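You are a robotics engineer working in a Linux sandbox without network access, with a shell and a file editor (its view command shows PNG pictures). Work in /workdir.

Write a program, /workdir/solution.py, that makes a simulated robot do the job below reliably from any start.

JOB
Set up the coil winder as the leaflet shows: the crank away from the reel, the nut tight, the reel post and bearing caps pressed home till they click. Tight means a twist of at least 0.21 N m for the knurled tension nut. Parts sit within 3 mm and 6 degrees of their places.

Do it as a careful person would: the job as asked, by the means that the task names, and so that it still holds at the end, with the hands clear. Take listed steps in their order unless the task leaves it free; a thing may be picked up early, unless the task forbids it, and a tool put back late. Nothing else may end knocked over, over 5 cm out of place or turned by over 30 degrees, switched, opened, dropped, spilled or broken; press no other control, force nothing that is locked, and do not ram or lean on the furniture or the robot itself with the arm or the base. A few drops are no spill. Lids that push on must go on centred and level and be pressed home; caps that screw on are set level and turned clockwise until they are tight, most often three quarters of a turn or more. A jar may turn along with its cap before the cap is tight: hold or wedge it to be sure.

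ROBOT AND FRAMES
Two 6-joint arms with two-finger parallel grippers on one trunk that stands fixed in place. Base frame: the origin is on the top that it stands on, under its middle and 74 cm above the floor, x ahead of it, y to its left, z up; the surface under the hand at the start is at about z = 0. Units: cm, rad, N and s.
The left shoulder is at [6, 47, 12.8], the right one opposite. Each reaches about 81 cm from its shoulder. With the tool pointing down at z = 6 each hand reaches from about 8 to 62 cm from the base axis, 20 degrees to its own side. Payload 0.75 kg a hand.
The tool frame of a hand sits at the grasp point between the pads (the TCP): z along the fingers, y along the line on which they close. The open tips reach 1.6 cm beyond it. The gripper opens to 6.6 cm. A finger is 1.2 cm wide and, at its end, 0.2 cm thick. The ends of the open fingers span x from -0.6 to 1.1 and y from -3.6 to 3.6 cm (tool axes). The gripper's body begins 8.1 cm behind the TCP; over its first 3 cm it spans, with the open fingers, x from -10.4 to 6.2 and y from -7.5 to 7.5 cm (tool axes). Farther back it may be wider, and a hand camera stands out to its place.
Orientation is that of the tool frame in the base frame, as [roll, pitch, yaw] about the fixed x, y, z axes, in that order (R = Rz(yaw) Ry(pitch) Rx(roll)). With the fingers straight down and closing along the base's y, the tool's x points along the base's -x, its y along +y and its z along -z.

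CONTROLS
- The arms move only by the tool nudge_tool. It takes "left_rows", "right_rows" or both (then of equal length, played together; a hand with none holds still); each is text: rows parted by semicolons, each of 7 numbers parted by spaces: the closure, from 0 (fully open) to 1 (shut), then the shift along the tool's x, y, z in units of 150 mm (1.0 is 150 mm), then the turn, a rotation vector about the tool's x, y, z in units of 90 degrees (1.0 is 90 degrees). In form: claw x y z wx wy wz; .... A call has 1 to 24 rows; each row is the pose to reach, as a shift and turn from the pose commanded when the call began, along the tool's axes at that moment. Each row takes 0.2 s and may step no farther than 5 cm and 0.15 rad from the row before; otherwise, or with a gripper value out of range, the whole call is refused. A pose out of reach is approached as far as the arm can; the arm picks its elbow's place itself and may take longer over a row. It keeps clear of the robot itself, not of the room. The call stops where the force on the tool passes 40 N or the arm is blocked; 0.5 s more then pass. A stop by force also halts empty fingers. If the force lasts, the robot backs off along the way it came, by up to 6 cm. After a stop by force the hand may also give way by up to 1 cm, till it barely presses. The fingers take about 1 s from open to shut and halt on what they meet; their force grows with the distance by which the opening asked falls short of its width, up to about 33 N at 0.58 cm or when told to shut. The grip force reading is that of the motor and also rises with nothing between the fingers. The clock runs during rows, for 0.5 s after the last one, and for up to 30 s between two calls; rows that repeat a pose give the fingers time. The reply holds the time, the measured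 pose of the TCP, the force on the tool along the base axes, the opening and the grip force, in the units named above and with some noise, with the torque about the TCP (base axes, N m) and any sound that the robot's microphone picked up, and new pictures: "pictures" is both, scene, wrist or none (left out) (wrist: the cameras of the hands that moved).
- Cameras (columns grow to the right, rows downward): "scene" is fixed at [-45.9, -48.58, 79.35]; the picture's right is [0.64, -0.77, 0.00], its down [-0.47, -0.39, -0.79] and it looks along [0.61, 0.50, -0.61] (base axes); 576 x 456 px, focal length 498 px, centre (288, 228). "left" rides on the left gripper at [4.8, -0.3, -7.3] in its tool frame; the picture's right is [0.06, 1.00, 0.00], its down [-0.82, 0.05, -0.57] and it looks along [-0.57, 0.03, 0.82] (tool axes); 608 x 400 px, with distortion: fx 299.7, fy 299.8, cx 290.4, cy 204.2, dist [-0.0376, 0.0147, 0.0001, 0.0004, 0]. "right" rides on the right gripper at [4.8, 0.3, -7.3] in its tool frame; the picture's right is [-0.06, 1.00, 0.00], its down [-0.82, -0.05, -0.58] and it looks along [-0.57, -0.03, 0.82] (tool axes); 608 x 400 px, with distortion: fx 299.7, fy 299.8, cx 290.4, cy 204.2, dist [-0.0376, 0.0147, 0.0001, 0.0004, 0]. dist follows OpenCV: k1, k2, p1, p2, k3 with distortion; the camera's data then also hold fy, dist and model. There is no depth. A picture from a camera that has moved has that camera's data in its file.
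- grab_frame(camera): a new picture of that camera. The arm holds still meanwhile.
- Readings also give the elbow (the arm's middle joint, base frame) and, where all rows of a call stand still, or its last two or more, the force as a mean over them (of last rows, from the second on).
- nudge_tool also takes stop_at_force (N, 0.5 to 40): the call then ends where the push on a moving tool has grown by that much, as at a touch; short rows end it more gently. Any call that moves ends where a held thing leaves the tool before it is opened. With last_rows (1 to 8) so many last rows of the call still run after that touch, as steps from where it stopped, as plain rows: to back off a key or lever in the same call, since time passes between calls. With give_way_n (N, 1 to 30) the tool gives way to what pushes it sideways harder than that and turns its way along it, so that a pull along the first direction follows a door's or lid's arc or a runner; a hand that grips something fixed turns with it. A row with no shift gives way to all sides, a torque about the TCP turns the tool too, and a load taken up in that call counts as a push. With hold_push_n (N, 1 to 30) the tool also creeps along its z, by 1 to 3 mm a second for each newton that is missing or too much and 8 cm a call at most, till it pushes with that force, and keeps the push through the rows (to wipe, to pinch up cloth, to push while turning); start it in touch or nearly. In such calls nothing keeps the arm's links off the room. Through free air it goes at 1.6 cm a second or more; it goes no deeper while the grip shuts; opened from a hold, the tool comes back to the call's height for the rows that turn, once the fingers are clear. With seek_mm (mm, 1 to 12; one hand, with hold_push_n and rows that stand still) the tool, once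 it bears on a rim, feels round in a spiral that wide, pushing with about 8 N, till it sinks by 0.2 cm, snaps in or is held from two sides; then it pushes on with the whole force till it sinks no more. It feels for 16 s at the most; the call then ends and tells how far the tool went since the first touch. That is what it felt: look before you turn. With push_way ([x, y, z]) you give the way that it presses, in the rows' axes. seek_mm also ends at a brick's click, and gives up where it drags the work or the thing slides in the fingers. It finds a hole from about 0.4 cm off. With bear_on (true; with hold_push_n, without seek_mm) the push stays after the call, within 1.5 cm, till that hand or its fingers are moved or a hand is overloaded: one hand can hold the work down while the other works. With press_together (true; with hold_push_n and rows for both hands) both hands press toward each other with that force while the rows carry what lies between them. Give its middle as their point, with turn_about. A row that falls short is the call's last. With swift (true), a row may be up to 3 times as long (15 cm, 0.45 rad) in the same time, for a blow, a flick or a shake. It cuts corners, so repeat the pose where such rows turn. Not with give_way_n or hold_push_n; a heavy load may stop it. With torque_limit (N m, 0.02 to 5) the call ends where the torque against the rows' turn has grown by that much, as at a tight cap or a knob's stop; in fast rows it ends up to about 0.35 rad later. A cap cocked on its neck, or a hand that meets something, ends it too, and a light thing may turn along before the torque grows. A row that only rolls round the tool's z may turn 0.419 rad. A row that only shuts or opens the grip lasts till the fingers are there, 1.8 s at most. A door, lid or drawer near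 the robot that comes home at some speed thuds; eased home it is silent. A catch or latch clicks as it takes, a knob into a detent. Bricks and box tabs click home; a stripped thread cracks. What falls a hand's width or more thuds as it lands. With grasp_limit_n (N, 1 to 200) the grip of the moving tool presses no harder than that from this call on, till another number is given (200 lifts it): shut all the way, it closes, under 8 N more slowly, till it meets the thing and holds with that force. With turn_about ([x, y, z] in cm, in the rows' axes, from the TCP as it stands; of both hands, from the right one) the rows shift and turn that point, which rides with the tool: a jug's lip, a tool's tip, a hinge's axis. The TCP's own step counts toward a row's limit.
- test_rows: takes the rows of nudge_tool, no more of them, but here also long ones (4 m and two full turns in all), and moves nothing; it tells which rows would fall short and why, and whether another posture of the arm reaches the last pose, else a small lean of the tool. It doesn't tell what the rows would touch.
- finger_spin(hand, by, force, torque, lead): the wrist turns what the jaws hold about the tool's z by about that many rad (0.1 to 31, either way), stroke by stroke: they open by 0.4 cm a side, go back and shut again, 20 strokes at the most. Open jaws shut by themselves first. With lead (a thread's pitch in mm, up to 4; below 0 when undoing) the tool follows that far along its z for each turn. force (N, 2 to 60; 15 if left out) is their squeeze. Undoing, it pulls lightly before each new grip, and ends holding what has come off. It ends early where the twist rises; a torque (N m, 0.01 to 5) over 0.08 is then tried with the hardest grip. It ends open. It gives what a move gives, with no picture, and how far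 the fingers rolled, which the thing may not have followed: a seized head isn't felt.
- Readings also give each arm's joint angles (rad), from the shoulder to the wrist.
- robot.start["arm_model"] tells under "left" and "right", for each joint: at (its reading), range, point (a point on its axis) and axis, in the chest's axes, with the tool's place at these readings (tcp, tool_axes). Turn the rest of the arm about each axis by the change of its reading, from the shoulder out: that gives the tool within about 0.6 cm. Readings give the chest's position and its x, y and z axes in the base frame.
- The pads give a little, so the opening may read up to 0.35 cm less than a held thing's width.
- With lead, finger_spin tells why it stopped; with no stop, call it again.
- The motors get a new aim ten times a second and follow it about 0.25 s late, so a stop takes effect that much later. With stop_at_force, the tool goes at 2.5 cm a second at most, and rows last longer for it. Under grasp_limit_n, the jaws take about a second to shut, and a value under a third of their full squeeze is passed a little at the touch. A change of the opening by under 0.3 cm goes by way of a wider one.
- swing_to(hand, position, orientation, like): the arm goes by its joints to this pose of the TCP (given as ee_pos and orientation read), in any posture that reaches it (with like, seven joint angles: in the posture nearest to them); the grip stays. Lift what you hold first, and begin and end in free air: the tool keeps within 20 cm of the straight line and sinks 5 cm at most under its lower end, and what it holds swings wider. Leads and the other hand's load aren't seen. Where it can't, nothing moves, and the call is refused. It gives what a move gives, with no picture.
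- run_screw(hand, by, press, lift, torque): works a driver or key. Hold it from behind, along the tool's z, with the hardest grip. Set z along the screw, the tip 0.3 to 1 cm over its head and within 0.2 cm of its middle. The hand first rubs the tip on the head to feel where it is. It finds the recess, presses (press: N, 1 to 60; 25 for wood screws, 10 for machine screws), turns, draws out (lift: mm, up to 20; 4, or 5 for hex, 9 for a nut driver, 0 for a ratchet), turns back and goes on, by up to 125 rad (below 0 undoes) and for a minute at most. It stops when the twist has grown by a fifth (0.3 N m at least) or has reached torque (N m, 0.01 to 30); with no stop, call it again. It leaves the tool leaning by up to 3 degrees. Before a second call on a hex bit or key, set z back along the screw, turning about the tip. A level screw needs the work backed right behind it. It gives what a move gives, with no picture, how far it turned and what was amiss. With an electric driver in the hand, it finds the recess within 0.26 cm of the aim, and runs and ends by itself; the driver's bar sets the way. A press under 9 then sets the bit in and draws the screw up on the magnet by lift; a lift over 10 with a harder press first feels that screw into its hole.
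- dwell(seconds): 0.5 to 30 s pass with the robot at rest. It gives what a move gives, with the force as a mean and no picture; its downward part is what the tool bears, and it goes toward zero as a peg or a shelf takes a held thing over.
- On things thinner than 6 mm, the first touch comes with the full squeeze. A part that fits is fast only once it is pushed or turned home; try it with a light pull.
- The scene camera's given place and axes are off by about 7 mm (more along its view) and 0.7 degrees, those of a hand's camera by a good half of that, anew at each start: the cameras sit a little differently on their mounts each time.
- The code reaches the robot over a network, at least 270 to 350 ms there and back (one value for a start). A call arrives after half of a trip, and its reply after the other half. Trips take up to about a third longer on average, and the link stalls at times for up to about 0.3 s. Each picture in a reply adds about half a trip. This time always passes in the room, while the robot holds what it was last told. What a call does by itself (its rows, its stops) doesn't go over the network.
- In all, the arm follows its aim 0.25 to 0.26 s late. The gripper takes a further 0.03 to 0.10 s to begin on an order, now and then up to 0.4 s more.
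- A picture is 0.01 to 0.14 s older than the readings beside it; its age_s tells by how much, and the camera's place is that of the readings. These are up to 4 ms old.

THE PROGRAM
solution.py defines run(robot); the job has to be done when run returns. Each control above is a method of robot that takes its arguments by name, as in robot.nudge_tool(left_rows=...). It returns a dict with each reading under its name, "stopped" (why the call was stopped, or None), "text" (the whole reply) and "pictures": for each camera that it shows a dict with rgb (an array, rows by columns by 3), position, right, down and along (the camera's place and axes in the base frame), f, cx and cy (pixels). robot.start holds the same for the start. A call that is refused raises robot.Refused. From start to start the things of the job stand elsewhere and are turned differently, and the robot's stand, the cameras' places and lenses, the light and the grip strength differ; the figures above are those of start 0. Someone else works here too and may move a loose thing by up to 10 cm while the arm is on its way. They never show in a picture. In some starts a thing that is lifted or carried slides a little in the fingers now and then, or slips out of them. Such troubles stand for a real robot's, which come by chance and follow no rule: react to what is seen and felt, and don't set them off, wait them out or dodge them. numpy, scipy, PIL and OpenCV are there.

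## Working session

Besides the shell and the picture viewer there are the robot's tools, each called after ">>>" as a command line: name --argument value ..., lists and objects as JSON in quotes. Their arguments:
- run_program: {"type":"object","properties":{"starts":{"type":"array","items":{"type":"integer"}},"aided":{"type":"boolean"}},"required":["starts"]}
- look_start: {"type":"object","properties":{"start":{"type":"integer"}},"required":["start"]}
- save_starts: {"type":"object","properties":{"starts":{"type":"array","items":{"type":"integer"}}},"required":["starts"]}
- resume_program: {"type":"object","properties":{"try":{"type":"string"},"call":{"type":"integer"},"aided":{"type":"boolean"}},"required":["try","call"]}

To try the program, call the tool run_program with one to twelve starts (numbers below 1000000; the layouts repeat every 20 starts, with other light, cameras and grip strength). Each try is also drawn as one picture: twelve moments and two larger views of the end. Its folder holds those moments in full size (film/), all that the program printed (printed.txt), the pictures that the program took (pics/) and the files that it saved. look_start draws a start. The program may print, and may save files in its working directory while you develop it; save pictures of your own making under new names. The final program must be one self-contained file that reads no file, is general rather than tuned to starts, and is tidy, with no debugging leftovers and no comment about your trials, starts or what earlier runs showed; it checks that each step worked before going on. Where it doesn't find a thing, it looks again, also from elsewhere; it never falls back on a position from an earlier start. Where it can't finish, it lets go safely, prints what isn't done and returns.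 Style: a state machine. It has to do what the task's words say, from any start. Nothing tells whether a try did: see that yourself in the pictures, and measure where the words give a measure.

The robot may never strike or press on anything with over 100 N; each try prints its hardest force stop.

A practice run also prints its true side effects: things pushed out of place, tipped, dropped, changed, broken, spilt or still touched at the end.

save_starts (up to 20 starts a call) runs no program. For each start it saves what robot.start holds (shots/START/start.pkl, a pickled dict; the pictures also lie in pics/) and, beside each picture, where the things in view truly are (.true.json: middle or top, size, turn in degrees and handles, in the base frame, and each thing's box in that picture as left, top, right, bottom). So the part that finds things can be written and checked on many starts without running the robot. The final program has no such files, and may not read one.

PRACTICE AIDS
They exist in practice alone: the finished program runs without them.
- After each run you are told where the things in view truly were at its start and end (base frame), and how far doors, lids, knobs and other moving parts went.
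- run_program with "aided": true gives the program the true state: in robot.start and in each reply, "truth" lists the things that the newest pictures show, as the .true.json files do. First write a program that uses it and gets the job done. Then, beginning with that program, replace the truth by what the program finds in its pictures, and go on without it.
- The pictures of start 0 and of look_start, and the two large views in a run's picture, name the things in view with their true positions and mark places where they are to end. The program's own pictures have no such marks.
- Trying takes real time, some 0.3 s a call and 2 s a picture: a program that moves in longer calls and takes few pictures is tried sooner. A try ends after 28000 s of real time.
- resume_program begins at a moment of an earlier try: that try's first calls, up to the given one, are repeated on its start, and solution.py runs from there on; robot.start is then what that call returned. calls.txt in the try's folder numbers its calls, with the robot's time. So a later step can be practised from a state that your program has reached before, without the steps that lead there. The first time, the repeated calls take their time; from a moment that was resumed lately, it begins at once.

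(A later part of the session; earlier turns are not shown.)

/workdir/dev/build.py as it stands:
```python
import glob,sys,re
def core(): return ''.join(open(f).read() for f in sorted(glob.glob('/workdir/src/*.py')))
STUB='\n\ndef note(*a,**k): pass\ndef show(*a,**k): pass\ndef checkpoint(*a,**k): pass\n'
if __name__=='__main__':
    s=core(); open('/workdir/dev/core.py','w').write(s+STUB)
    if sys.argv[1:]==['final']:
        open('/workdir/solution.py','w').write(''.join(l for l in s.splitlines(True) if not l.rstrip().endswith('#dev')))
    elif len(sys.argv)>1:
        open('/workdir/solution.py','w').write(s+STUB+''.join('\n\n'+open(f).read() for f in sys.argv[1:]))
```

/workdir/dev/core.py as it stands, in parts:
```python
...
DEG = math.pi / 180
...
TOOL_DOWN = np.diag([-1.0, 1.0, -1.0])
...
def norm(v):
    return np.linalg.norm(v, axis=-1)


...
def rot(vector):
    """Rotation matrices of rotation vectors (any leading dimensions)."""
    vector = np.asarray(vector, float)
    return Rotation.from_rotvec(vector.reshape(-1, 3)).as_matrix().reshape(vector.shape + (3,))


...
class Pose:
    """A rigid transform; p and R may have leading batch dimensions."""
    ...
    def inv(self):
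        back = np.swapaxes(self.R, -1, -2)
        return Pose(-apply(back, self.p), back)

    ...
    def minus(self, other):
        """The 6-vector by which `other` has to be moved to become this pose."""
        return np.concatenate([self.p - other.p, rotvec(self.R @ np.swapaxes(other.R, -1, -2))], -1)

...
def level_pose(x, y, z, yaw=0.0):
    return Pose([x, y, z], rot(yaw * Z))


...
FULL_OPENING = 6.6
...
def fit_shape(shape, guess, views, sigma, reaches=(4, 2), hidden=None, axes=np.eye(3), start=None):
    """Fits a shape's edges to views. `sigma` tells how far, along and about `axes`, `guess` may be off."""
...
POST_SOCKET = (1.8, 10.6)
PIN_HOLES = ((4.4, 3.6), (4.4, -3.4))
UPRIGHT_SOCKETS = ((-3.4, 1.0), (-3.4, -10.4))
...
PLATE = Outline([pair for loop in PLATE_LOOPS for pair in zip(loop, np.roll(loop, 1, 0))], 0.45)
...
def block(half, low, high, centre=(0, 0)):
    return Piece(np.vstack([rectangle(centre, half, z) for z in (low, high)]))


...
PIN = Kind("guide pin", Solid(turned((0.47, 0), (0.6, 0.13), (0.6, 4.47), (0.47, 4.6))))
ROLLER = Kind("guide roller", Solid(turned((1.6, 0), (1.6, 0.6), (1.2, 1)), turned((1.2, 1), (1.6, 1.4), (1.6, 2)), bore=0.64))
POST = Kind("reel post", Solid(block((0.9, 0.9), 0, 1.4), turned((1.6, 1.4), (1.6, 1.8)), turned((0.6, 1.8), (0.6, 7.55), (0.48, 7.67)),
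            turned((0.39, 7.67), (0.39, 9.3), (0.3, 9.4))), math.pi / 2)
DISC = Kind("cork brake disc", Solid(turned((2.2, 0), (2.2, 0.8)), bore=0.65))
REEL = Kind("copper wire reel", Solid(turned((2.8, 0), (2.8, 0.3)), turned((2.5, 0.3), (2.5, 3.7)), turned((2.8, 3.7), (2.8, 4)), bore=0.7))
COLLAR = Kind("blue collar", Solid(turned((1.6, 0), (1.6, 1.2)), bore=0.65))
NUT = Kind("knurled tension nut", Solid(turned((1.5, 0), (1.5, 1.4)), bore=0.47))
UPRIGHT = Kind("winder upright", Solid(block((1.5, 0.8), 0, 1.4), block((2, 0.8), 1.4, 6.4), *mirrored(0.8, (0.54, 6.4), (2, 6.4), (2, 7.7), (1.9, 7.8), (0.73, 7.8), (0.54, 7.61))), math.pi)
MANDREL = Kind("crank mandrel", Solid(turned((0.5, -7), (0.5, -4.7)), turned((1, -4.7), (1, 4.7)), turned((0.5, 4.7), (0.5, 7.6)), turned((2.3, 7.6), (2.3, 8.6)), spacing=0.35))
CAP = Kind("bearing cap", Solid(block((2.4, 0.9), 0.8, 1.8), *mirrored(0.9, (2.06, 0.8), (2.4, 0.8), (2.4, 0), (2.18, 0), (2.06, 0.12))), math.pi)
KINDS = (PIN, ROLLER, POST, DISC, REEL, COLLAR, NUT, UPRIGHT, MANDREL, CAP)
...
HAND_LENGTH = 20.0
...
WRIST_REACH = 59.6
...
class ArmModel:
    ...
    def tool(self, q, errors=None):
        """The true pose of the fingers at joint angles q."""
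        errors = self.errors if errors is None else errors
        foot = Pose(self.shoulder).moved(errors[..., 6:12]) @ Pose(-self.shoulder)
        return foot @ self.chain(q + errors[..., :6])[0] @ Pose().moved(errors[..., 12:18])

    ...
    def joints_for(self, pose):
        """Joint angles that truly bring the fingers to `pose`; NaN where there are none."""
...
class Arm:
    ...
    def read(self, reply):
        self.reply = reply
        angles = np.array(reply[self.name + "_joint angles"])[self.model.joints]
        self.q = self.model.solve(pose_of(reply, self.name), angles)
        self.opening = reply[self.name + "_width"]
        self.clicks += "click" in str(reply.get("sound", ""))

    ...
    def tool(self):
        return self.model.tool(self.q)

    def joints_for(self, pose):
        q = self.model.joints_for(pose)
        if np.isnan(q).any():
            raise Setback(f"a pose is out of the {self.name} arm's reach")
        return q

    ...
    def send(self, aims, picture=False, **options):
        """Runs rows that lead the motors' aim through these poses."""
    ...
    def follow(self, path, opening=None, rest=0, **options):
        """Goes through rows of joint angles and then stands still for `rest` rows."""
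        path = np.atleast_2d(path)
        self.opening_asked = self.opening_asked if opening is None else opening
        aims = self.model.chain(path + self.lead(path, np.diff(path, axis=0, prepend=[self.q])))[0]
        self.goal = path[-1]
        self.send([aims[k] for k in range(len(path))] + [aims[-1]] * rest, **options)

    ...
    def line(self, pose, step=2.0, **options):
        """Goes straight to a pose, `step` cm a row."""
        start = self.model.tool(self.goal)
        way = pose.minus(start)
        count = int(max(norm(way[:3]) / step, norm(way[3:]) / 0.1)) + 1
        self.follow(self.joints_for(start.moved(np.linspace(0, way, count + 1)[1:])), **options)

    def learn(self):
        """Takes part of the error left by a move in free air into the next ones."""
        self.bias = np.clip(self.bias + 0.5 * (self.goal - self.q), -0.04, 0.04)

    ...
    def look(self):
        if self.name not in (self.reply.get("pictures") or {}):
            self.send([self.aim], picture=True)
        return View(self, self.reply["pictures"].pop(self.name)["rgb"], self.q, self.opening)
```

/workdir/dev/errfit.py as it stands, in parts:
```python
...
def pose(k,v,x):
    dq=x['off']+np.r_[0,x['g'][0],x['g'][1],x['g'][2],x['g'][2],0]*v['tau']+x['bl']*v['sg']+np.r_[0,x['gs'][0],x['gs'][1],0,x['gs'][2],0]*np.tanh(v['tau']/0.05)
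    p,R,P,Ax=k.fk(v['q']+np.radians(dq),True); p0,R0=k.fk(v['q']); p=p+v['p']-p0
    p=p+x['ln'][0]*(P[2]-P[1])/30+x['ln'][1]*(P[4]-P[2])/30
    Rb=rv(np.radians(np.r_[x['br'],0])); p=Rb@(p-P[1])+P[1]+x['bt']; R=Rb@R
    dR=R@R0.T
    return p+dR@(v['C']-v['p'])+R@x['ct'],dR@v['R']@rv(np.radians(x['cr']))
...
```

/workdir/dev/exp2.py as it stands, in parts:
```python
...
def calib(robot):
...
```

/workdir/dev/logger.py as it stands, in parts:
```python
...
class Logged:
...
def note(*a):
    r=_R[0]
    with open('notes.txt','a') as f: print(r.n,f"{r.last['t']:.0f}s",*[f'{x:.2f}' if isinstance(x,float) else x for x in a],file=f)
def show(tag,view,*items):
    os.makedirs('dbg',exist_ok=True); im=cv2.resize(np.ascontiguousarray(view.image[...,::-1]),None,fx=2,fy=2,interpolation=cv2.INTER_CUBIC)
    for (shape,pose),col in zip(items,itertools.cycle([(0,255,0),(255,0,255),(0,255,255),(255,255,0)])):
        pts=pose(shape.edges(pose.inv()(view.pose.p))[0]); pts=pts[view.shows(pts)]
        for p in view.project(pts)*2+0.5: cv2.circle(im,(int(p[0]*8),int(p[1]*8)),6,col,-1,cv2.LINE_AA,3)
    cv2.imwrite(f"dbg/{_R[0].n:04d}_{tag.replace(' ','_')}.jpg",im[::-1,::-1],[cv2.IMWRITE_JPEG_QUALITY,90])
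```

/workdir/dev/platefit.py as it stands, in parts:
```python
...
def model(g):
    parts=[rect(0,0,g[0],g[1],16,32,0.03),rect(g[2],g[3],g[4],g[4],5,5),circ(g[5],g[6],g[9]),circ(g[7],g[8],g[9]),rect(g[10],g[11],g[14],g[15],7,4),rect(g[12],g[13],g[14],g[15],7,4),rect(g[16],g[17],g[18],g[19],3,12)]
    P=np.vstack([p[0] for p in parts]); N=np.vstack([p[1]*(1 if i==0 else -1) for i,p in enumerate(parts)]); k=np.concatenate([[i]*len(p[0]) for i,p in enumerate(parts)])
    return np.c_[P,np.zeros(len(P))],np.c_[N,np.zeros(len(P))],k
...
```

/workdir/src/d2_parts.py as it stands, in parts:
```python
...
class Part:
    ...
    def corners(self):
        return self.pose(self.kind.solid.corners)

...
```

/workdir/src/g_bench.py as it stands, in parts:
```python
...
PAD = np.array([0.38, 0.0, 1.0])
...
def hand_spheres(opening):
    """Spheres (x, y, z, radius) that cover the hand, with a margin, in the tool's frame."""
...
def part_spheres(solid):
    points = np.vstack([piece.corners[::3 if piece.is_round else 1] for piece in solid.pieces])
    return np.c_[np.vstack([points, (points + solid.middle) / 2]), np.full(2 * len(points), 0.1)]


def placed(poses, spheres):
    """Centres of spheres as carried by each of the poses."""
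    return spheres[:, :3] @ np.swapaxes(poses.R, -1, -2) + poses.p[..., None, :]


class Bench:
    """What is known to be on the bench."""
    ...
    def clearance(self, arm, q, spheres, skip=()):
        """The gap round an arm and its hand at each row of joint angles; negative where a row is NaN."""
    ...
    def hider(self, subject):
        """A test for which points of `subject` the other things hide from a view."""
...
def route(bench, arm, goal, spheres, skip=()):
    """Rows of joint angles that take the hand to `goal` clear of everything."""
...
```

```bash
cd /workdir && sed -i 's/^MAST = .*/MAST = [(turned((5.2, 0), (5.2, 11)), Pose()), (turned((3.6, 0), (3.6, 52)), Pose([0, 0, 8], rot(-18 * DEG * Y)))]/' src/g_bench.py && cat > src/h_plan.py <<'E'


# -------------------------------------------------------------------------------- choosing a grip

LEANS = np.array([0, 10, -10, 20, -20, 30, -30, 45, -45, 55, -55]) * DEG


@dataclass
class Grip:
    """A way to take a part: `hold` is the tool's pose in the part's frame."""
    arm: Arm
    hold: Pose
    width: float
    opening: float
    cost: float


def turnings(kind):
    """The turns about its axis that leave a part as it was."""
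    return Pose(np.zeros((kind.turns, 3)), rot(np.arange(kind.turns)[:, None] * 2 * math.pi / kind.turns * Z))


def hand_costs(bench, arm, tools, opening, lift, skip=()):
    """How awkward each tool pose is, counting the way up from it; infinite where it is impossible."""
    spheres = hand_spheres(opening)
    low, high = arm.model.joints_for(tools), arm.model.joints_for(tools + lift * Z)
    low[np.isnan(high)] = high[np.isnan(low)] = np.nan
    gap = np.minimum(bench.clearance(arm, low, spheres, skip), bench.clearance(arm, high, spheres, skip))
    stretch = norm(tools.p + lift * Z - HAND_LENGTH * tools.R[..., 2] - arm.model.shoulder)
    roll = np.maximum(abs(low[:, 5]), abs(high[:, 5]))
    cost = 4 * np.exp(-gap / 0.3) - 0.2 * gap + 0.2 * np.maximum(stretch - 55, 0) + 0.05 * roll
    return np.where((gap > 0) & (stretch < WRIST_REACH - 0.6) & (roll < 2.85), cost, np.inf)


def holds(part, floor):
    """Tool poses in the part's frame that pinch it with the tips clear of the floor, and the widths."""
    variants = turnings(part.kind)
    for (height, direction, width), lean in itertools.product(part.kind.pinches, LEANS):
        level = math.pi / 2 if part.kind is MANDREL else 0
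        axes = rot((direction - math.pi / 2) * Z) @ rot((level + lean) * Y) @ TOOL_DOWN
        tools = part.pose @ variants @ Pose(height * Z - axes @ PAD, axes)
        tools = tools[(tools.R[:, 2, 2] < -math.cos(56 * DEG)) & (abs(tools.R[:, 2, 1]) < 5.5 * DEG)]
        if len(tools.p):
            lowest = placed(tools, hand_spheres(width)[:12])[..., 2].min(-1, keepdims=True)
            yield part.pose.inv() @ (tools + np.maximum(floor + 0.15 - lowest, 0) * Z), width, lean


def plan_grip(bench, arms, part, seat, lift):
    """The best grip that takes a part from where it is to `seat`, or None."""
    options = []
    for arm, (hold, width, lean) in itertools.product(arms, list(holds(part, part.corners[:, 2].min()))):
        for spare, penalty in ((1.6, 0), (0.8, 0.7)):
            opening = min(width + spare, FULL_OPENING)
            costs = hand_costs(bench, arm, part.pose @ hold, opening, 4, [part]) + penalty + 2.5 * abs(lean)
            options.append(Grip(arm, hold[costs.argmin()], width, opening, costs.min()))
    best = None
    for grip in sorted(options, key=lambda option: option.cost):
        if grip.cost == np.inf or (best and grip.cost - 0.6 > best.cost):
            break
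        tools = seat @ turnings(part.kind) @ grip.hold
        tools = tools[tools.R[:, 2, 2] < tools.R[:, 2, 2].min() + 1e-3]
        grip.cost += hand_costs(bench, grip.arm, tools, grip.width + 1, lift, [part]).min()
        if grip.cost < (best.cost if best else np.inf):
            best = grip
    return best
E
cat > dev/exp4.py <<'E'
def truth_pose(t):
    c=t['centre']
    if 'mandrel' in t['name']: return Pose([c[0],c[1]+1.55,c[2]],rot(90*DEG*X))
    return level_pose(c[0],c[1],0,(t['yaw']+90)*DEG)
def go(bench,a,P,part=None,hold=None,**k):
    sp=hand_spheres(a.opening)
    if part: ps=part_spheres(part.kind.solid); ps[:,:3]=hold.inv()(ps[:,:3]); sp=np.vstack([sp,ps])
    a.bias=np.zeros(6); a.follow(route(bench,a,a.joints_for(P),sp,[part]),**k)
def tr(a,part):
    c=[t for t in a.reply.get('truth',[]) if t['name']==part.kind.name]
    if c: t=min(c,key=lambda t:norm(part.middle-t['centre'])); return t['centre'],t['yaw'],t.get('tilt')
def run(robot):
    robot=Logged(robot); arms,plate,S=calib(robot); bench=Bench(arms); bench.pose=plate.pose; K={k.name:k for k in KINDS}
    bench.parts=[Part(K[t['name']],truth_pose(t)) for t in robot.start['truth'] if t['name'] in K]
    lf=[t for t in robot.start['truth'] if t['name']=='leaflet']; lf=lf[0] if lf else dict(centre=plate.pose([26,0,10.9]),yaw=-90)
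    bench.others+=[(block((0.5,21),-15.3,15.3),Pose(lf['centre'],rot((lf['yaw']+90)*DEG*Z))@Pose([-2,0,0],rot(30*DEG*Y))),(block((80,5),0,80,(0,70)),plate.pose)]
    steps=[(PIN,PIN_HOLES[0],-1.6,1.6),(PIN,PIN_HOLES[1],-1.6,1.6),(ROLLER,PIN_HOLES[0],0,3.2),(ROLLER,PIN_HOLES[1],0,3.2),(POST,POST_SOCKET,-1.4,1.4),(DISC,POST_SOCKET,.4,7.6),(REEL,POST_SOCKET,1.2,6.8),(COLLAR,POST_SOCKET,5.2,2.8),
       (UPRIGHT,UPRIGHT_SOCKETS[0],-1.4,1.4),(UPRIGHT,UPRIGHT_SOCKETS[1],-1.4,1.4),(MANDREL,(-3.4,-4.7),5.5,1.3),(CAP,UPRIGHT_SOCKETS[0],5.6,.8),(CAP,UPRIGHT_SOCKETS[1],5.6,.8),(NUT,POST_SOCKET,7.4,.6)]
    done=[]
    for kind,xy,z,depth in steps:
      try:
        part=[p for p in bench.parts if p.kind is kind and p not in done][0]; done.append(part); sol=kind.solid
        seat=bench.pose@Pose([*xy,z],rot(90*DEG*X*(kind is MANDREL))); t0=time.time(); g=plan_grip(bench,arms,part,seat,depth+2)
        if g is None: note('no grip',kind.name); continue
        a=g.arm; note('==',kind.name,a.name,g.cost,g.width,g.opening,'lean',(math.pi-(part.pose@g.hold).tilt)/DEG,'t',time.time()-t0)
        for b in arms:
            if b is not a and abs(b.tool.p[1])<45: go(bench,b,Pose([30,47*b.side,24],TOOL_DOWN))
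        P=part.pose@g.hold; up=part.corners[:,2].max()+3.2-P.p[2]
        go(bench,a,P+Z*up,opening=FULL_OPENING,rest=2,picture=True); v=a.look(); guess=part.pose
        f=max((fit_shape(sol,guess,[v],[.5,.5,.15,.002,.002,.03*(kind.turns<9)+1e-3],(10,5,2,2),bench.hider(part),start=guess+[i,j,0]) for i in(-.5,0,.5) for j in(-.5,0,.5)),key=lambda f:f.support)
        part.pose=f.pose; note('look',f.support,f.count,f.pose.minus(guess)); show(kind.name+'_look',v,(sol,f.pose))
        P=part.pose@g.hold; a.learn(); a.line(P+Z*(up-.7),opening=g.opening,rest=2); a.learn()
        for h in(.9,.4,0): a.line(P+Z*h); note(' down',a.tool.minus(P+Z*h)*[10,10,10,57,57,57]); a.learn()
        a.grip(g.width+.4); before=a.tool; a.grip(0); note('closed',a.opening,a.reply[a.name+'_grasp_force'],(before.inv()@a.tool).minus(Pose())*[10,10,10,57,57,57])
        inh=a.tool.inv()@part.pose; a.line(P+Z*4); tools=seat@turnings(kind)@g.hold; c=hand_costs(bench,a,tools,g.width+1,depth+2,[part])+50*tools.R[:,2,2]; seat=(seat@turnings(kind))[c.argmin()]
        go(bench,a,seat@inh.inv()+Z*(depth+1.8),part,inh.inv(),rest=2,picture=True); v=a.look(); guess=part.pose=a.tool@inh
        f=fit_shape(sol,guess,[v],[.15,.1,.1,.02,.03,.02],(8,4,2,2),axes=a.tool.R); part.pose=f.pose; inh=a.tool.inv()@f.pose
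        fp=fit_shape(PLATE,bench.pose,[v],[.3,.3,.3,.01,.01,.01],(8,4,2,2),bench.hider(None))
        note('held',f.support,f.count,(a.tool.inv()@f.pose).minus(a.tool.inv()@guess)*[10,10,10,57,57,57],'plate',fp.support,fp.count,(fp.pose@bench.pose.inv()@seat).minus(seat)*[10,10,10,57,57,57],part.middle,tr(a,part)); show(kind.name+'_held',v,(sol,f.pose),(PLATE,fp.pose))
        seat=fp.pose@bench.pose.inv()@seat; T=seat@inh.inv(); a.learn()
        def rep(tag): note(' ',tag,(a.tool@inh).minus(seat)*[10,10,10,57,57,57],a.reply[a.name+'_force'],a.opening,[l for l in a.reply['text'].split('\n') if 'sound' in l or 'click' in l])
        for h in(1.2,.8,.5,.25): a.line(T+Z*(depth+h)); rep(depth+h); a.learn()
        off=np.zeros(3); ok=False
        for i in range(8):
            a.line(T+Z*(depth-.55)+off); rep('enter'); e=(a.tool@inh).p-seat.p
            if e[2]<depth-.35: ok=True; break
            off-=0.5*e*[1,1,0]
        if kind is NUT:
            for i in range(3):
                a.read(robot.finger_spin(hand=a.name,by=31 if i else 6.28,force=15,torque=0.26,lead=1.25)); rep('spin'); note([l for l in a.reply['text'].split('\n') if not l.startswith(('left_','right_','chest'))]); a.read(robot.grab_frame(camera=a.name)); note(tr(a,part))
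            return
        if not ok:
            a.send([a.aim]*3,hold_push_n=10,seek_mm=4); rep('seek'); note([l for l in a.reply['text'].split('\n') if not l.startswith(('left_','right_','chest'))])
        for h in [x for x in(5,3,1.5,.7) if x<depth-.7]+[0,-.4]+[-.9,-1.4,-2,-2.7]*(kind in(POST,CAP))+[-.9]*(kind in(PIN,UPRIGHT)):
            a.line(T+Z*h+off,step=.6); rep(h)
            if 'click' in a.reply['text']: note(a.reply.keys()); break
        zz=((a.tool@inh).p-seat.p)[2]; a.line(T+Z*(zz-.05)+off); rep('relax')
        a.grip(min(g.width+1,FULL_OPENING)); rep('open'); part.pose=seat; a.line(T+Z*(max(depth,part.corners[:,2].max()-T.p[2]+1.6)+1.5),rest=2,picture=True); v=a.look()
        f=fit_shape(sol,seat,[v],[.1,.1,.5,.02,.02,.02],(10,4,2,2),bench.hider(part)); note('placed',f.support,f.pose.minus(seat)*[10,10,10,57,57,57],part.middle,tr(a,part)); show(kind.name+'_placed',v,(sol,f.pose))
      except Setback as e:
        note('SETBACK',e,traceback.format_exc()[-600:]); a.grip(6.6); a.line(a.tool+4*Z)
E
python3 dev/build.py dev/logger.py dev/exp2.py dev/exp4.py
```

```text
(no output)
```

>>> run_program --starts '[7,8]' --aided true

```text
start 7: the program ran to its end; ended at 593 s after 336 calls; force stops 1, the hardest at 40 N; side effects: none; picture: runs/013_start7/film.png
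truly, at the start (base frame, cm): winder upright middle [23.5, 23.9, 3.9], turned -149.0 degrees; winder upright middle [42.2, 26.6, 3.9], turned 137.0 degrees; crank mandrel middle [33.1, -29.1, 3.0], turned -90.0 degrees; cork brake disc middle [20.7, 18.1, 0.4], turned 168.0 degrees; copper wire reel middle [37.0, 45.3, 2.0], turned 102.0 degrees; blue collar middle [17.3, 28.1, 0.6], turned -1.0 degrees; guide pin middle [34.7, 38.7, 2.3], turned -71.0 degrees; guide roller middle [16.3, -30.6, 1.0], turned 80.0 degrees; guide pin middle [22.9, 34.6, 2.3], turned -64.0 degrees; guide roller middle [39.2, -19.9, 1.0], turned -102.0 degrees; bearing cap middle [38.9, -11.8, 0.9], turned 85.0 degrees; bearing cap middle [39.4, -1.3, 0.9], turned -113.0 degrees; reel post middle [38.0, 14.0, 4.7], turned 48.0 degrees; knurled tension nut middle [23.2, 45.7, 0.7], turned 127.0 degrees; leaflet middle [54.5, -3.5, 13.3], turned -92.0 degrees; g clamp middle [52.5, 40.0, 1.3], turned 82.0 degrees
truly, at the end (base frame, cm): winder upright middle [23.6, -1.0, 4.7], turned -90.0 degrees; winder upright middle [23.6, -12.4, 4.7], turned 90.0 degrees; crank mandrel middle [23.6, -8.3, 7.7], turned -90.0 degrees; copper wire reel middle [28.8, 8.6, 5.6], turned 43.0 degrees; blue collar middle [28.8, 8.6, 8.2], turned -21.0 degrees; guide roller middle [31.4, 1.6, 3.4], turned -139.0 degrees; guide roller middle [31.5, -5.4, 3.4], turned 131.0 degrees; bearing cap middle [23.6, -1.0, 8.7], turned 90.0 degrees; bearing cap middle [23.6, -12.4, 8.7], turned -90.0 degrees; knurled tension nut middle [23.2, 45.5, 0.7], turned 128.0 degrees; g clamp middle [52.5, 40.0, 1.3], turned 82.0 degrees; yellow bead pack middle [54.5, 56.5, 1.8], turned 5.0 degrees; adjustable spanner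 middle [54.5, -44.0, 0.8], turned -98.0 degrees; copper elbow middle [52.5, -60.0, 1.3], turned -50.0 degrees; red hook pack middle [62.2, 39.0, 1.8], turned -88.0 degrees; oil can middle [65.5, -52.0, 9.3], turned 70.0 degrees

start 8: the program crashed; ended at 623 s after 340 calls; force stops 1, the hardest at 41 N; side effects: none; picture: runs/013_start8/film.png
truly, at the start (base frame, cm): winder upright middle [22.5, 25.4, 3.9], turned 41.0 degrees; winder upright middle [47.6, 23.2, 3.9], turned -90.0 degrees; crank mandrel middle [33.1, -29.1, 3.0], turned -90.0 degrees; cork brake disc middle [41.7, 27.7, 0.4], turned 179.0 degrees; copper wire reel middle [6.8, 18.6, 2.0], turned 171.0 degrees; blue collar middle [17.7, 35.8, 0.6], turned -166.0 degrees; guide pin middle [14.7, 29.8, 2.3], turned -57.0 degrees; guide roller middle [8.6, -7.6, 1.0], turned 46.0 degrees; guide pin middle [14.5, 14.7, 2.3], turned -168.0 degrees; guide roller middle [34.3, -47.3, 1.0], turned -43.0 degrees; bearing cap middle [38.3, -7.4, 0.9], turned -146.0 degrees; bearing cap middle [46.2, -30.0, 0.9], turned 118.0 degrees; reel post middle [36.7, 36.0, 4.7], turned -145.0 degrees; knurled tension nut middle [23.7, 34.6, 0.7], turned 99.0 degrees; adjustable spanner middle [54.5, -44.0, 0.8], turned -98.0 degrees; copper elbow middle [52.5, -60.0, 1.3], turned -50.0 degrees
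truly, at the end (base frame, cm): winder upright middle [23.6, -1.0, 4.7], turned 90.0 degrees; winder upright middle [23.6, -12.4, 4.7], turned -90.0 degrees; crank mandrel middle [23.6, -8.3, 7.7], turned -90.0 degrees; copper wire reel middle [28.8, 8.6, 5.6], turned -160.0 degrees; blue collar middle [28.8, 8.6, 8.2], turned 159.0 degrees; guide pin middle [31.4, 1.6, 3.1], turned -74.0 degrees; guide roller middle [31.4, 1.6, 3.4], turned -16.0 degrees; guide pin middle [31.4, -5.4, 3.1], turned 34.0 degrees; guide roller middle [31.4, -5.4, 3.4], turned 20.0 degrees; bearing cap middle [23.6, -1.0, 8.7], turned 90.0 degrees; bearing cap middle [23.6, -12.4, 8.7], turned -90.0 degrees; reel post middle [28.8, 8.6, 5.6], turned -180.0 degrees; knurled tension nut middle [37.5, 10.2, 1.4], turned 74.0 degrees; leaflet middle [53.4, -2.0, 13.3], turned -90.0 degrees; adjustable spanner middle [54.5, -44.0, 0.8], turned -98.0 degrees; copper elbow middle [52.5, -60.0, 1.3], turned -50.0 degrees
Traceback (most recent call last):
  File "solution.py", line 1053, in run
    a.read(robot.finger_spin(hand=a.name,by=31 if i else 6.28,force=15,torque=0.26,lead=1.25)); rep('spin'); note([l for l in a.reply['text'].split('\n') if not l.startswith(('left_','right_','chest'))]); a.read(robot.grab_frame(camera=a.name)); note(tr(a,part))
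                                                                                                                                                                                                             ~~~~~~^^^^^^^^^^^^^^^^^^^^^^^^^^^^^^^^^
  File "solution.py", line 665, in read
    angles = np.array(reply[self.name + "_joint angles"])[self.model.joints]
                      ~~~~~^^^^^^^^^^^^^^^^^^^^^^^^^^^^^
KeyError: 'left_joint angles'
```

```bash
cd /workdir && cut -c1-260 runs/013_start7/notes.txt | sed 's/  */ /g; s/\[\]//' | head -150
```

```text
22 70s == guide pin left -0.71 1.20 2.80 lean 0.00 t 0.55
23 75s look 0.90 68 [-0.77 0.27 -0.13 0. 0. -0. ]
25 78s down [-0.49 -0.34 0.64 0.04 -0.17 -0.25]
26 79s down [-0.97 -0.3 0.83 -0.08 -0.26 0. ]
27 80s down [-0.35 -0.45 0.29 0. 0.07 -0.1 ]
29 83s closed 1.06 23.40 [ 1.1 0.27 -0.19 -0. 0.25 -0.51]
31 89s held 0.97 31 [ 0.92 -0.08 0.58 -0.29 -0.28 0.02] plate 1.00 46 [-0.21 0.23 -0.01 -0.12 0.02 -0.03] [31.18 1.92 6.77] ([31.6, 1.7, 6.7], -27.0, 0)
32 90s 2.80 [ 0.91 0.94 29.6 -0.01 -0.18 0.16] [1.3, -0.9, 4.0] 1.06 
33 91s 2.40 [ 0.67 -0.22 24.79 -0.01 -0.18 0.06] [0.3, -1.2, 4.3] 1.06 
34 92s 2.10 [ 0.69 -0.3 21.29 -0.02 -0.18 -0.04] [0.8, -1.4, 3.3] 1.06 
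35 94s 1.85 [ 0.26 -0.11 19.72 0.09 -0.12 -0.03] [1.5, -2.4, 4.4] 1.06 
36 95s enter [-0.12 0.07 9.93 -0.26 -0.33 0.02] [1.1, 0.3, 3.8] 1.06 
37 96s 0.70 [-0.03 0.16 4.66 0.1 0.08 -0.16] [-7.5, 13.4, -1.4] 1.06 
38 97s 0 [ 0.04 -0.14 0.29 -0.2 -0.09 -0.14] [-0.3, -0.6, 7.6] 1.06 
39 98s -0.40 [-0.04 -0.29 0.3 -0.26 0.01 -0.14] [-6.8, 12.0, 7.1] 1.06 
40 99s -0.90 [ 1.03 -1.75 -0.5 -0.6 -0.19 -0.02] [0.9, -4.3, 15.8] 1.06 
41 100s relax [ 1.12 -1.5 -0.3 -0.54 -0.29 -0.01] [-4.2, 8.5, 1.9] 1.06 
42 102s open [ 0.54 -1.65 -0.5 -0.6 -0.19 -0.02] [-0.8, 1.6, 2.2] 2.19 
43 103s placed 0.97 [ 0.05 0. -3.06 -0.3 0.45 -0.05] [31.02 1.78 3.1 ] ([31.4, 1.6, 3.1], -27.0, 0)
43 103s == guide pin left 0.09 1.20 2.80 lean 10.00 t 0.63
44 108s look 0.96 68 [-0.63 0.07 -0.18 -0. 0. -0. ]
46 110s down [-0.5 0.37 1.31 -0.19 -0.34 0.07]
47 111s down [ 0.64 0.34 0.88 0.01 -0.07 0.04]
48 112s down [ 1.31 -0.05 -0.01 0.03 -0.09 0.07]
50 115s closed 1.07 23.20 [ 0.02 0. 0.1 -0. -0. -0. ]
52 121s held 1.00 38 [-0.53 1.1 0.43 -0.34 1.05 0.04] plate 1.00 46 [-0.19 0.04 0.43 -0.08 0.11 -0.06] [30.88 -5.36 6.74] ([31.1, -5.4, 6.9], -90.0, 1)
53 122s 2.80 [-1.98 0.68 22.71 0.95 0.18 0.05] [10.1, -21.7, -0.3] 1.07 
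54 123s 2.40 [-0.08 0.51 21.51 0.23 0.05 -0.09] [9.2, -22.4, -2.4] 1.07 
55 124s 2.10 [ 0.29 -0.06 20.48 0.01 -0.01 -0.09] [9.8, -19.2, -0.6] 1.07 
56 125s 1.85 [ 0.05 -0.39 18.05 -0.17 -0.05 -0.09] [6.1, -13.8, 0.9] 1.07 
57 126s enter [ 1.89 -0.36 16.82 -0.4 -0.11 0.02] [1.4, -2.7, 3.3] 1.07 
58 127s enter [ 1.69 0.91 14.17 -0.2 0. 0.03] [1.6, -4.1, 3.5] 1.07 
59 128s enter [ 1.42 0.06 13.32 -0.4 -0.11 0.04] [3.8, -7.7, 3.4] 1.07 
60 129s enter [ 1.32 0.06 13.22 -0.39 -0.11 0.04] [3.7, -6.8, 3.4] 1.07 
61 130s enter [ 1.23 -0.04 13.12 -0.39 -0.11 0.04] [5.5, -11.3, 3.5] 1.07 
62 131s enter [ 1.03 -0.03 13.12 -0.39 -0.12 0.04] [6.3, -11.0, 0.9] 1.07 
63 132s enter [ 0.54 -0.27 12.81 -0.33 -0.22 0.13] [9.2, -18.4, 2.5] 1.07 
64 134s enter [ 0.55 -0.47 12.89 -0.46 -0.23 0.17] [7.7, -14.8, 0.2] 1.07 
65 144s SETBACK the left arm stopped: stopped in row 3 (left hand): it sank and bears again, or is held from two sides; the commanded pose is now the measured one Traceback (most recent call last):
 File "solution.py", line 1056, in run
 a.send([a.aim]*3,hold_push_n=10,seek_mm=4); rep('seek'); note([l for l in a.reply['text'].split('\n') if not l.startswith(('left_','right_','chest'))])
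 ~~~~~~^^^^^^^^^^^^^^^^^^^^^^^^^^^^^^^^^^^^
 File "solution.py", line 703, in send
 raise Setback(f"the {self.name} arm stopped: {self.reply['stopped']}")
<run_path>.Setback: the left arm stopped: stopped in row 3 (left hand): it sank and bears again, or is held from two sides; the commanded pose is now the measured one

67 147s == guide roller right 2.01 3.20 4.80 lean 0.00 t 0.93
70 158s look 0.85 98 [-0.02 0.04 -0.09 0. -0. 0. ]
72 161s down [-0.18 -0.3 1.06 -0.02 -0.34 0.25]
73 162s down [-0.11 -0.21 -0.13 -0.2 -0.21 0.15]
74 163s down [-1.53 0.14 -1.13 -0.07 0.19 -0.19]
76 166s closed 3.09 22.70 [-0.02 -1.05 0.2 -0.22 -0.01 0. ]
79 175s held 0.95 64 [-0.96 -0.82 0.09 -0.12 -1.37 -0. ] plate 0.88 110 [-0.22 0.04 -0.33 -0. -0.05 -0.08] [30.93 1.77 8.53] ([31.3, 1.6, 8.7], -139.0, 0)
80 176s 4.40 [ 0.68 -2.04 40.73 -0.55 0.41 -0.01] [10.6, 21.0, 1.5] 3.09 
81 177s 4.00 [-0.02 -0.37 38.28 0.07 0. 0.01] [11.6, 20.2, 0.7] 3.09 
82 178s 3.70 [ 0.75 0.37 38.41 0.15 -0.27 0.01] [1.3, 2.5, 3.2] 3.09 
83 180s 3.45 [-0.75 -0.1 35.67 0.03 0.11 0.01] [0.9, 1.6, 3.8] 3.09 
84 181s enter [ 0.11 1.17 28.9 0.35 -0.14 0.03] [1.5, 2.1, 4.3] 3.09 
85 182s enter [-0.64 -0.76 27.77 -0.02 0.1 0.03] [-3.8, -5.8, -1.1] 3.09 
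86 183s 1.50 [-0.47 0.01 18.21 0.36 -0.14 0.05] [1.3, 1.3, 3.7] 3.09 
87 184s 0.70 [-0.37 -0.33 9.91 0.36 -0.14 0.07] [1.3, 2.4, 4.3] 3.09 
88 186s 0 [ 0.03 0.34 3.71 0.36 -0.14 0.07] [0.9, 1.2, 4.7] 3.09 
89 186s -0.40 [-0.17 0.32 -0.59 0.36 -0.13 0.08] [1.4, 3.4, 6.3] 3.09 
90 188s relax [-0.32 -0.13 -0.52 -0.12 0.07 0.06] [-8.0, -15.6, -1.3] 3.09 
91 189s open [ 0.85 0.66 -0.49 0.08 -0.22 0.19] [2.7, 4.3, 1.3] 4.20 
92 191s placed 0.79 [ 0.51 0.16 0.12 -0.23 0.51 -0.01] [31.02 1.76 3.37] ([31.4, 1.6, 3.4], -139.0, 0)
92 191s == guide roller right 1.73 3.20 4.80 lean 0.00 t 1.27
93 196s look 0.84 98 [-0.14 0.23 -0.07 -0. 0. 0. ]
95 198s down [ 1.02 0.14 2.27 0.11 -0.24 -0.14]
96 200s down [ 0.52 -0.28 0.78 0.11 -0.23 -0.13]
97 201s down [ 0.2 0.41 1.58 0.12 -0.23 -0.13]
99 204s closed 2.99 22.30 [ 0.79 0.91 -0.21 0.01 -0.06 0.29]
102 212s held 0.97 67 [-0.04 0.77 0.41 0.15 -1.19 0.11] plate 0.96 25 [-0.02 -0.52 -0.19 -0.05 -0.11 0. ] [30.91 -5.41 8.39] ([31.2, -5.6, 8.5], 131.0, 0)
103 213s 4.40 [-1.99 -1.65 43.54 0.13 0.02 -0.12] [-8.1, -11.5, -1.8] 2.99 
104 214s 4.00 [-0.64 0.41 39.85 -0.02 0.11 -0.12] [-7.5, -12.5, -1.5] 2.99 
105 215s 3.70 [ 0.09 1.43 38.72 0.35 -0.06 -0.17] [1.0, 4.4, 3.7] 2.99 
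106 216s 3.45 [ 0.43 0.16 35.74 0.22 -0.04 0.18] [0.9, 2.1, 4.3] 2.99 
107 217s enter [ 0.9 0.9 27.65 0.15 0.07 0.24] [0.7, 0.9, 3.2] 2.99 
108 218s 1.50 [ 1.92 0.24 15.09 -0.26 -0.27 0.33] [1.2, 1.2, 4.3] 2.99 
109 220s 0.70 [ 1.54 1.14 7.48 -0.17 -0.12 0.1 ] [1.9, 2.1, 3.7] 2.99 
110 221s 0 [ 1.02 0.51 -0.01 -0.11 -0.02 0.11] [0.8, 2.2, 4.0] 2.99 
111 222s -0.40 [ 1.44 1.16 -1.22 0.04 -0.11 0.12] [4.3, 6.6, 8.3] 2.99 
112 223s relax [ 1.49 1.17 -1.23 0.07 -0.27 0.12] [5.2, 7.6, 0.0] 2.99 
113 224s open [ 1.14 1.15 -1.13 0.04 -0.11 0.12] [4.6, 9.1, -1.1] 4.17 
114 226s placed 0.84 [ 0.46 0.42 -0.46 0.21 -0.06 -0.02] [31.11 -5.29 3.38] ([31.5, -5.4, 3.4], 131.0, 0)
114 226s == reel post left -1.17 1.20 2.80 lean 0.00 t 2.65
116 238s look 0.93 163 [-0.44 0.27 -0.12 -0. -0. -0.01]
118 241s down [ 0.64 0.82 3.41 -0.52 -0.19 0.37]
119 242s down [-0.5 -0.23 2.11 -0.5 -0.14 0.16]
120 243s down [-0.07 -0.61 2.52 -0.48 -0.08 0.11]
122 246s closed 1.13 23.20 [-0.25 -0.13 0.12 0. -0.11 -0. ]
124 250s held 0.86 110 [-0.37 -0.28 -0.11 -0.16 0.52 -0.04] plate 1.00 22 [-0.05 -0.35 -0.11 -0.12 -0.01 -0.05] [28.63 8.41 9.76] ([29.0, 8.4, 9.9], 1.0, 1)
125 252s 2.60 [ 1.43 -1.73 30.78 -0.53 -0.32 0.22] [1.2, -0.9, 3.7] 1.13 
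126 253s 2.20 [ 0.47 -0.7 24.68 -0.53 -0.32 0.13] [1.4, -0.7, 2.8] 1.13 
127 254s 1.90 [ 0.69 0.19 19.98 -0.02 -0.17 0.09] [-1.2, 1.5, 1.6] 1.13 
128 255s 1.65 [-0.73 0.37 16.42 -0.04 0.09 -0.14] [-0.1, -1.9, 3.9] 1.13 
129 256s enter [ 0.81 -1.12 12.8 -0.59 -0.22 -0.12] [3.8, -5.3, 11.6] 1.13 
130 257s enter [ 1.09 -1.44 12.78 -0.69 -0.27 -0.11] [4.0, -7.9, 11.2] 1.09 
131 258s enter [ 1.09 -1.34 12.78 -0.69 -0.28 0. ] [4.4, -6.3, 11.4] 1.09 
132 259s enter [ 0.89 -1.04 12.78 -0.68 -0.28 0.12] [6.1, -8.8, 11.0] 1.09 
133 260s enter [ 0.82 -1.09 12.53 -0.75 -0.52 0.08] [6.8, -9.4, 9.3] 1.09 
134 261s enter [ 0.09 -0.61 12.83 -0.83 -0.49 0.02] [3.7, -4.1, 4.9] 1.09 
135 262s enter [-0.27 -0.33 12.85 -0.76 -0.38 -0.22] [1.9, -4.3, 8.9] 1.09 
136 263s enter [-0.37 -0.34 12.85 -0.77 -0.38 -0.27] [4.8, -8.3, 9.8] 1.09 
137 280s seek [ 3.29 -3.67 7.77 -1.18 -0.02 -0.75] [-5.5, 7.2, 9.5] 1.14 
137 280s ['t: 280.1', "left joints allow a turn about the tool's z of: [2.967, -2.967]", 'the left tool went since the first touch: [0.43, -0.33, -0.51]']
138 281s 0 [ 6.83 -8.61 6.26 -2.1 -0.82 -0.31] [-0.1, -3.2, 18.1] 1.14 
139 282s -0.40 [ 7.61 -9.65 6.1 -2.44 -1.02 -0.19] [3.8, -9.3, 16.5] 1.14 
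140 284s -0.90 [ 10.06 -11.88 0.06 -2.52 -1.22 0.18] [1.2, -2.7, 18.0] 1.21 
141 285s -1.40 [ 10.23 -13.53 -1.28 -3.08 -1.26 0.06] [6.0, -10.2, 17.6] 1.15 
142 286s -2 [ 10.48 -14.31 -7.9 -2.98 -1.46 -0.24] [2.2, -5.4, 20.5] 1.14 
143 287s -2.70 [ 9.83 -16.14 -11.82 -3.25 -1.45 -0.69] [-0.1, -3.4, 25.1] 1.15 
144 288s relax [ 5.52 -8.48 -12.25 -1.7 -0.48 -0.67] [3.4, -8.3, 1.7] 1.15 
145 290s open [ 8.34 -1.73 -13.2 -0.66 -0.37 -0.31] [1.3, -3.4, -0.1] 2.20 
146 292s placed 0.93 [ 0.34 -0.05 -2.79 -0.09 0.17 0.34] [28.36 8.7 5.69] ([28.8, 8.6, 5.7], -1.0, 0)
146 292s == cork brake disc left 0.45 4.40 6.00 lean 0.00 t 1.06
147 299s look 0.94 115 [-0.56 0.09 -0.18 0. 0. -0. ]
149 301s down [ 5.73 -2.57 1.25 -0.47 -0.29 0.06]
150 302s down [ 2.32 -0.62 -0.6 -0.17 -0.13 0.19]
151 304s down [ 1.32 -0.24 0.62 -0.32 0.12 0.08]
153 307s closed 4.20 23.20 [ 0.2 0.23 0. 0. -0.01 -0.11]
155 314s held 0.90 102 [ 0.58 -1.83 -0.55 -0.11 -0.65 -0.3 ] plate 1.00 39 [-0.02 -0.04 0.17 0.02 -0.05 -0.08] [29.14 8.25 12.76] ([29.5, 8.1, 12.9], 52.0, 2)
156 315s 8.80 [ 6.25 -1.1 89.12 -0.94 -0.49 0.15] [0.4, 1.1, 3.4] 4.16 
157 316s 8.40 [ 4.03 -0.7 84.09 -0.33 -0.05 0.26] [-1.0, 0.6, 2.6] 4.16 
158 317s 8.10 [ 2.05 -0.73 80.72 -0.18 0.04 0.05] [6.0, -10.7, 1.2] 4.16 
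159 318s 7.85 [ 1.24 0.22 77.45 -0.08 0.09 0.06] [7.0, -10.5, 0.6] 4.16 
160 319s enter [-0.82 -1.31 72.86 -0.13 -0.28 -0.31] [1.4, -0.2, 4.1] 4.16 
161 320s enter [-1.17 -1.41 71.8 -0.08 -0.13 -0.2 ] [0.8, -0.8, 1.7] 4.16 
162 322s 5 [-0.02 -1.91 51.78 -0.18 -0.2 -0.24] [0.5, -0.3, 5.0] 4.12 
163 324s 3 [ 0.56 -1.31 32.7 -0.2 -0.17 -0.17] [0.9, -0.2, 4.4] 4.12 
164 325s 1.50 [ 0.45 -1.18 18.03 -0.08 -0.13 -0.12] [0.7, -0.8, 4.3] 4.12 
165 326s 0.70 [ 0.38 -1.26 8.99 0.12 -0.03 -0.1 ] [-0.4, 2.2, 4.7] 4.12 
166 327s 0 [ 0.92 -1.22 2.59 0.13 -0.04 -0.07] [-0.8, 0.8, 6.0] 4.12 
167 328s -0.40 [ 0.66 -1.13 -0.13 0.03 -0.1 -0.06] [0.6, 0.0, 7.9] 4.12 
168 330s relax [ 0.76 -1.03 -0.03 0.03 -0.1 -0.06] [0.3, 0.4, -3.5] 4.12 
169 331s open [ 0.08 -1.4 0.09 -0.12 0.16 -0.19] [-0.5, -0.7, -3.2] 5.44 
170 333s placed 0.98 [ 1.05 -0.59 -0.79 -1.68 -1.37 0. ] [28.36 8.72 3.22] ([28.8, 8.6, 3.3], 51.0, 0)
170 333s == copper wire reel left -1.13 5.60 6.60 lean 0.00 t 0.40
171 338s look 0.84 76 [-0.89 0.23 -0.02 0. -0. 0. ]
173 341s down [ 3.66 -1.56 0.54 -0.52 -0.85 0.08]
174 342s down [ 1.85 -1.11 -1.13 -0.22 0.06 -0.06]
175 343s down [ 1.94 -0.94 0.72 -0.09 -0.22 -0.04]
177 346s closed 5.46 23.30 [ 0.1 0.1 0.2 0. -0. -0. ]
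179 352s held 0.85 161 [-0.22 -0.51 0.28 -0.08 0.09 -0.34] plate 1.00 78 [-0.12 -0.04 -0.01 -0.01 -0.13 0. ] [29.1 8.44 14.03] ([29.5, 8.3, 14.0], 41.0, 1)
180 354s 8.00 [ 6.44 -1.33 81.15 -0.49 -0.26 0.22] [4.9, -7.4, -1.6] 5.46 
181 355s 7.60 [ 3.22 0.11 74.25 -0.09 -0.05 0.02] [6.5, -11.2, -1.3] 5.46 
182 356s 7.30 [ 2.36 -0.76 73.4 -0.2 -0.19 0.03] [6.4, -10.6, -1.5] 5.46 
183 357s 7.05 [ 1.13 1.03 67.07 0.03 -0. 0.05] [6.3, -10.5, -2.4] 5.46 
184 358s enter [ 0.24 0.05 63.53 -0.11 -0.09 0.07] [-0.9, 3.2, -0.4] 5.46 
185 360s 5 [ 0.74 -1.58 52.05 -0.13 0.04 -0.19] [1.2, 0.5, 1.7] 5.46 
```

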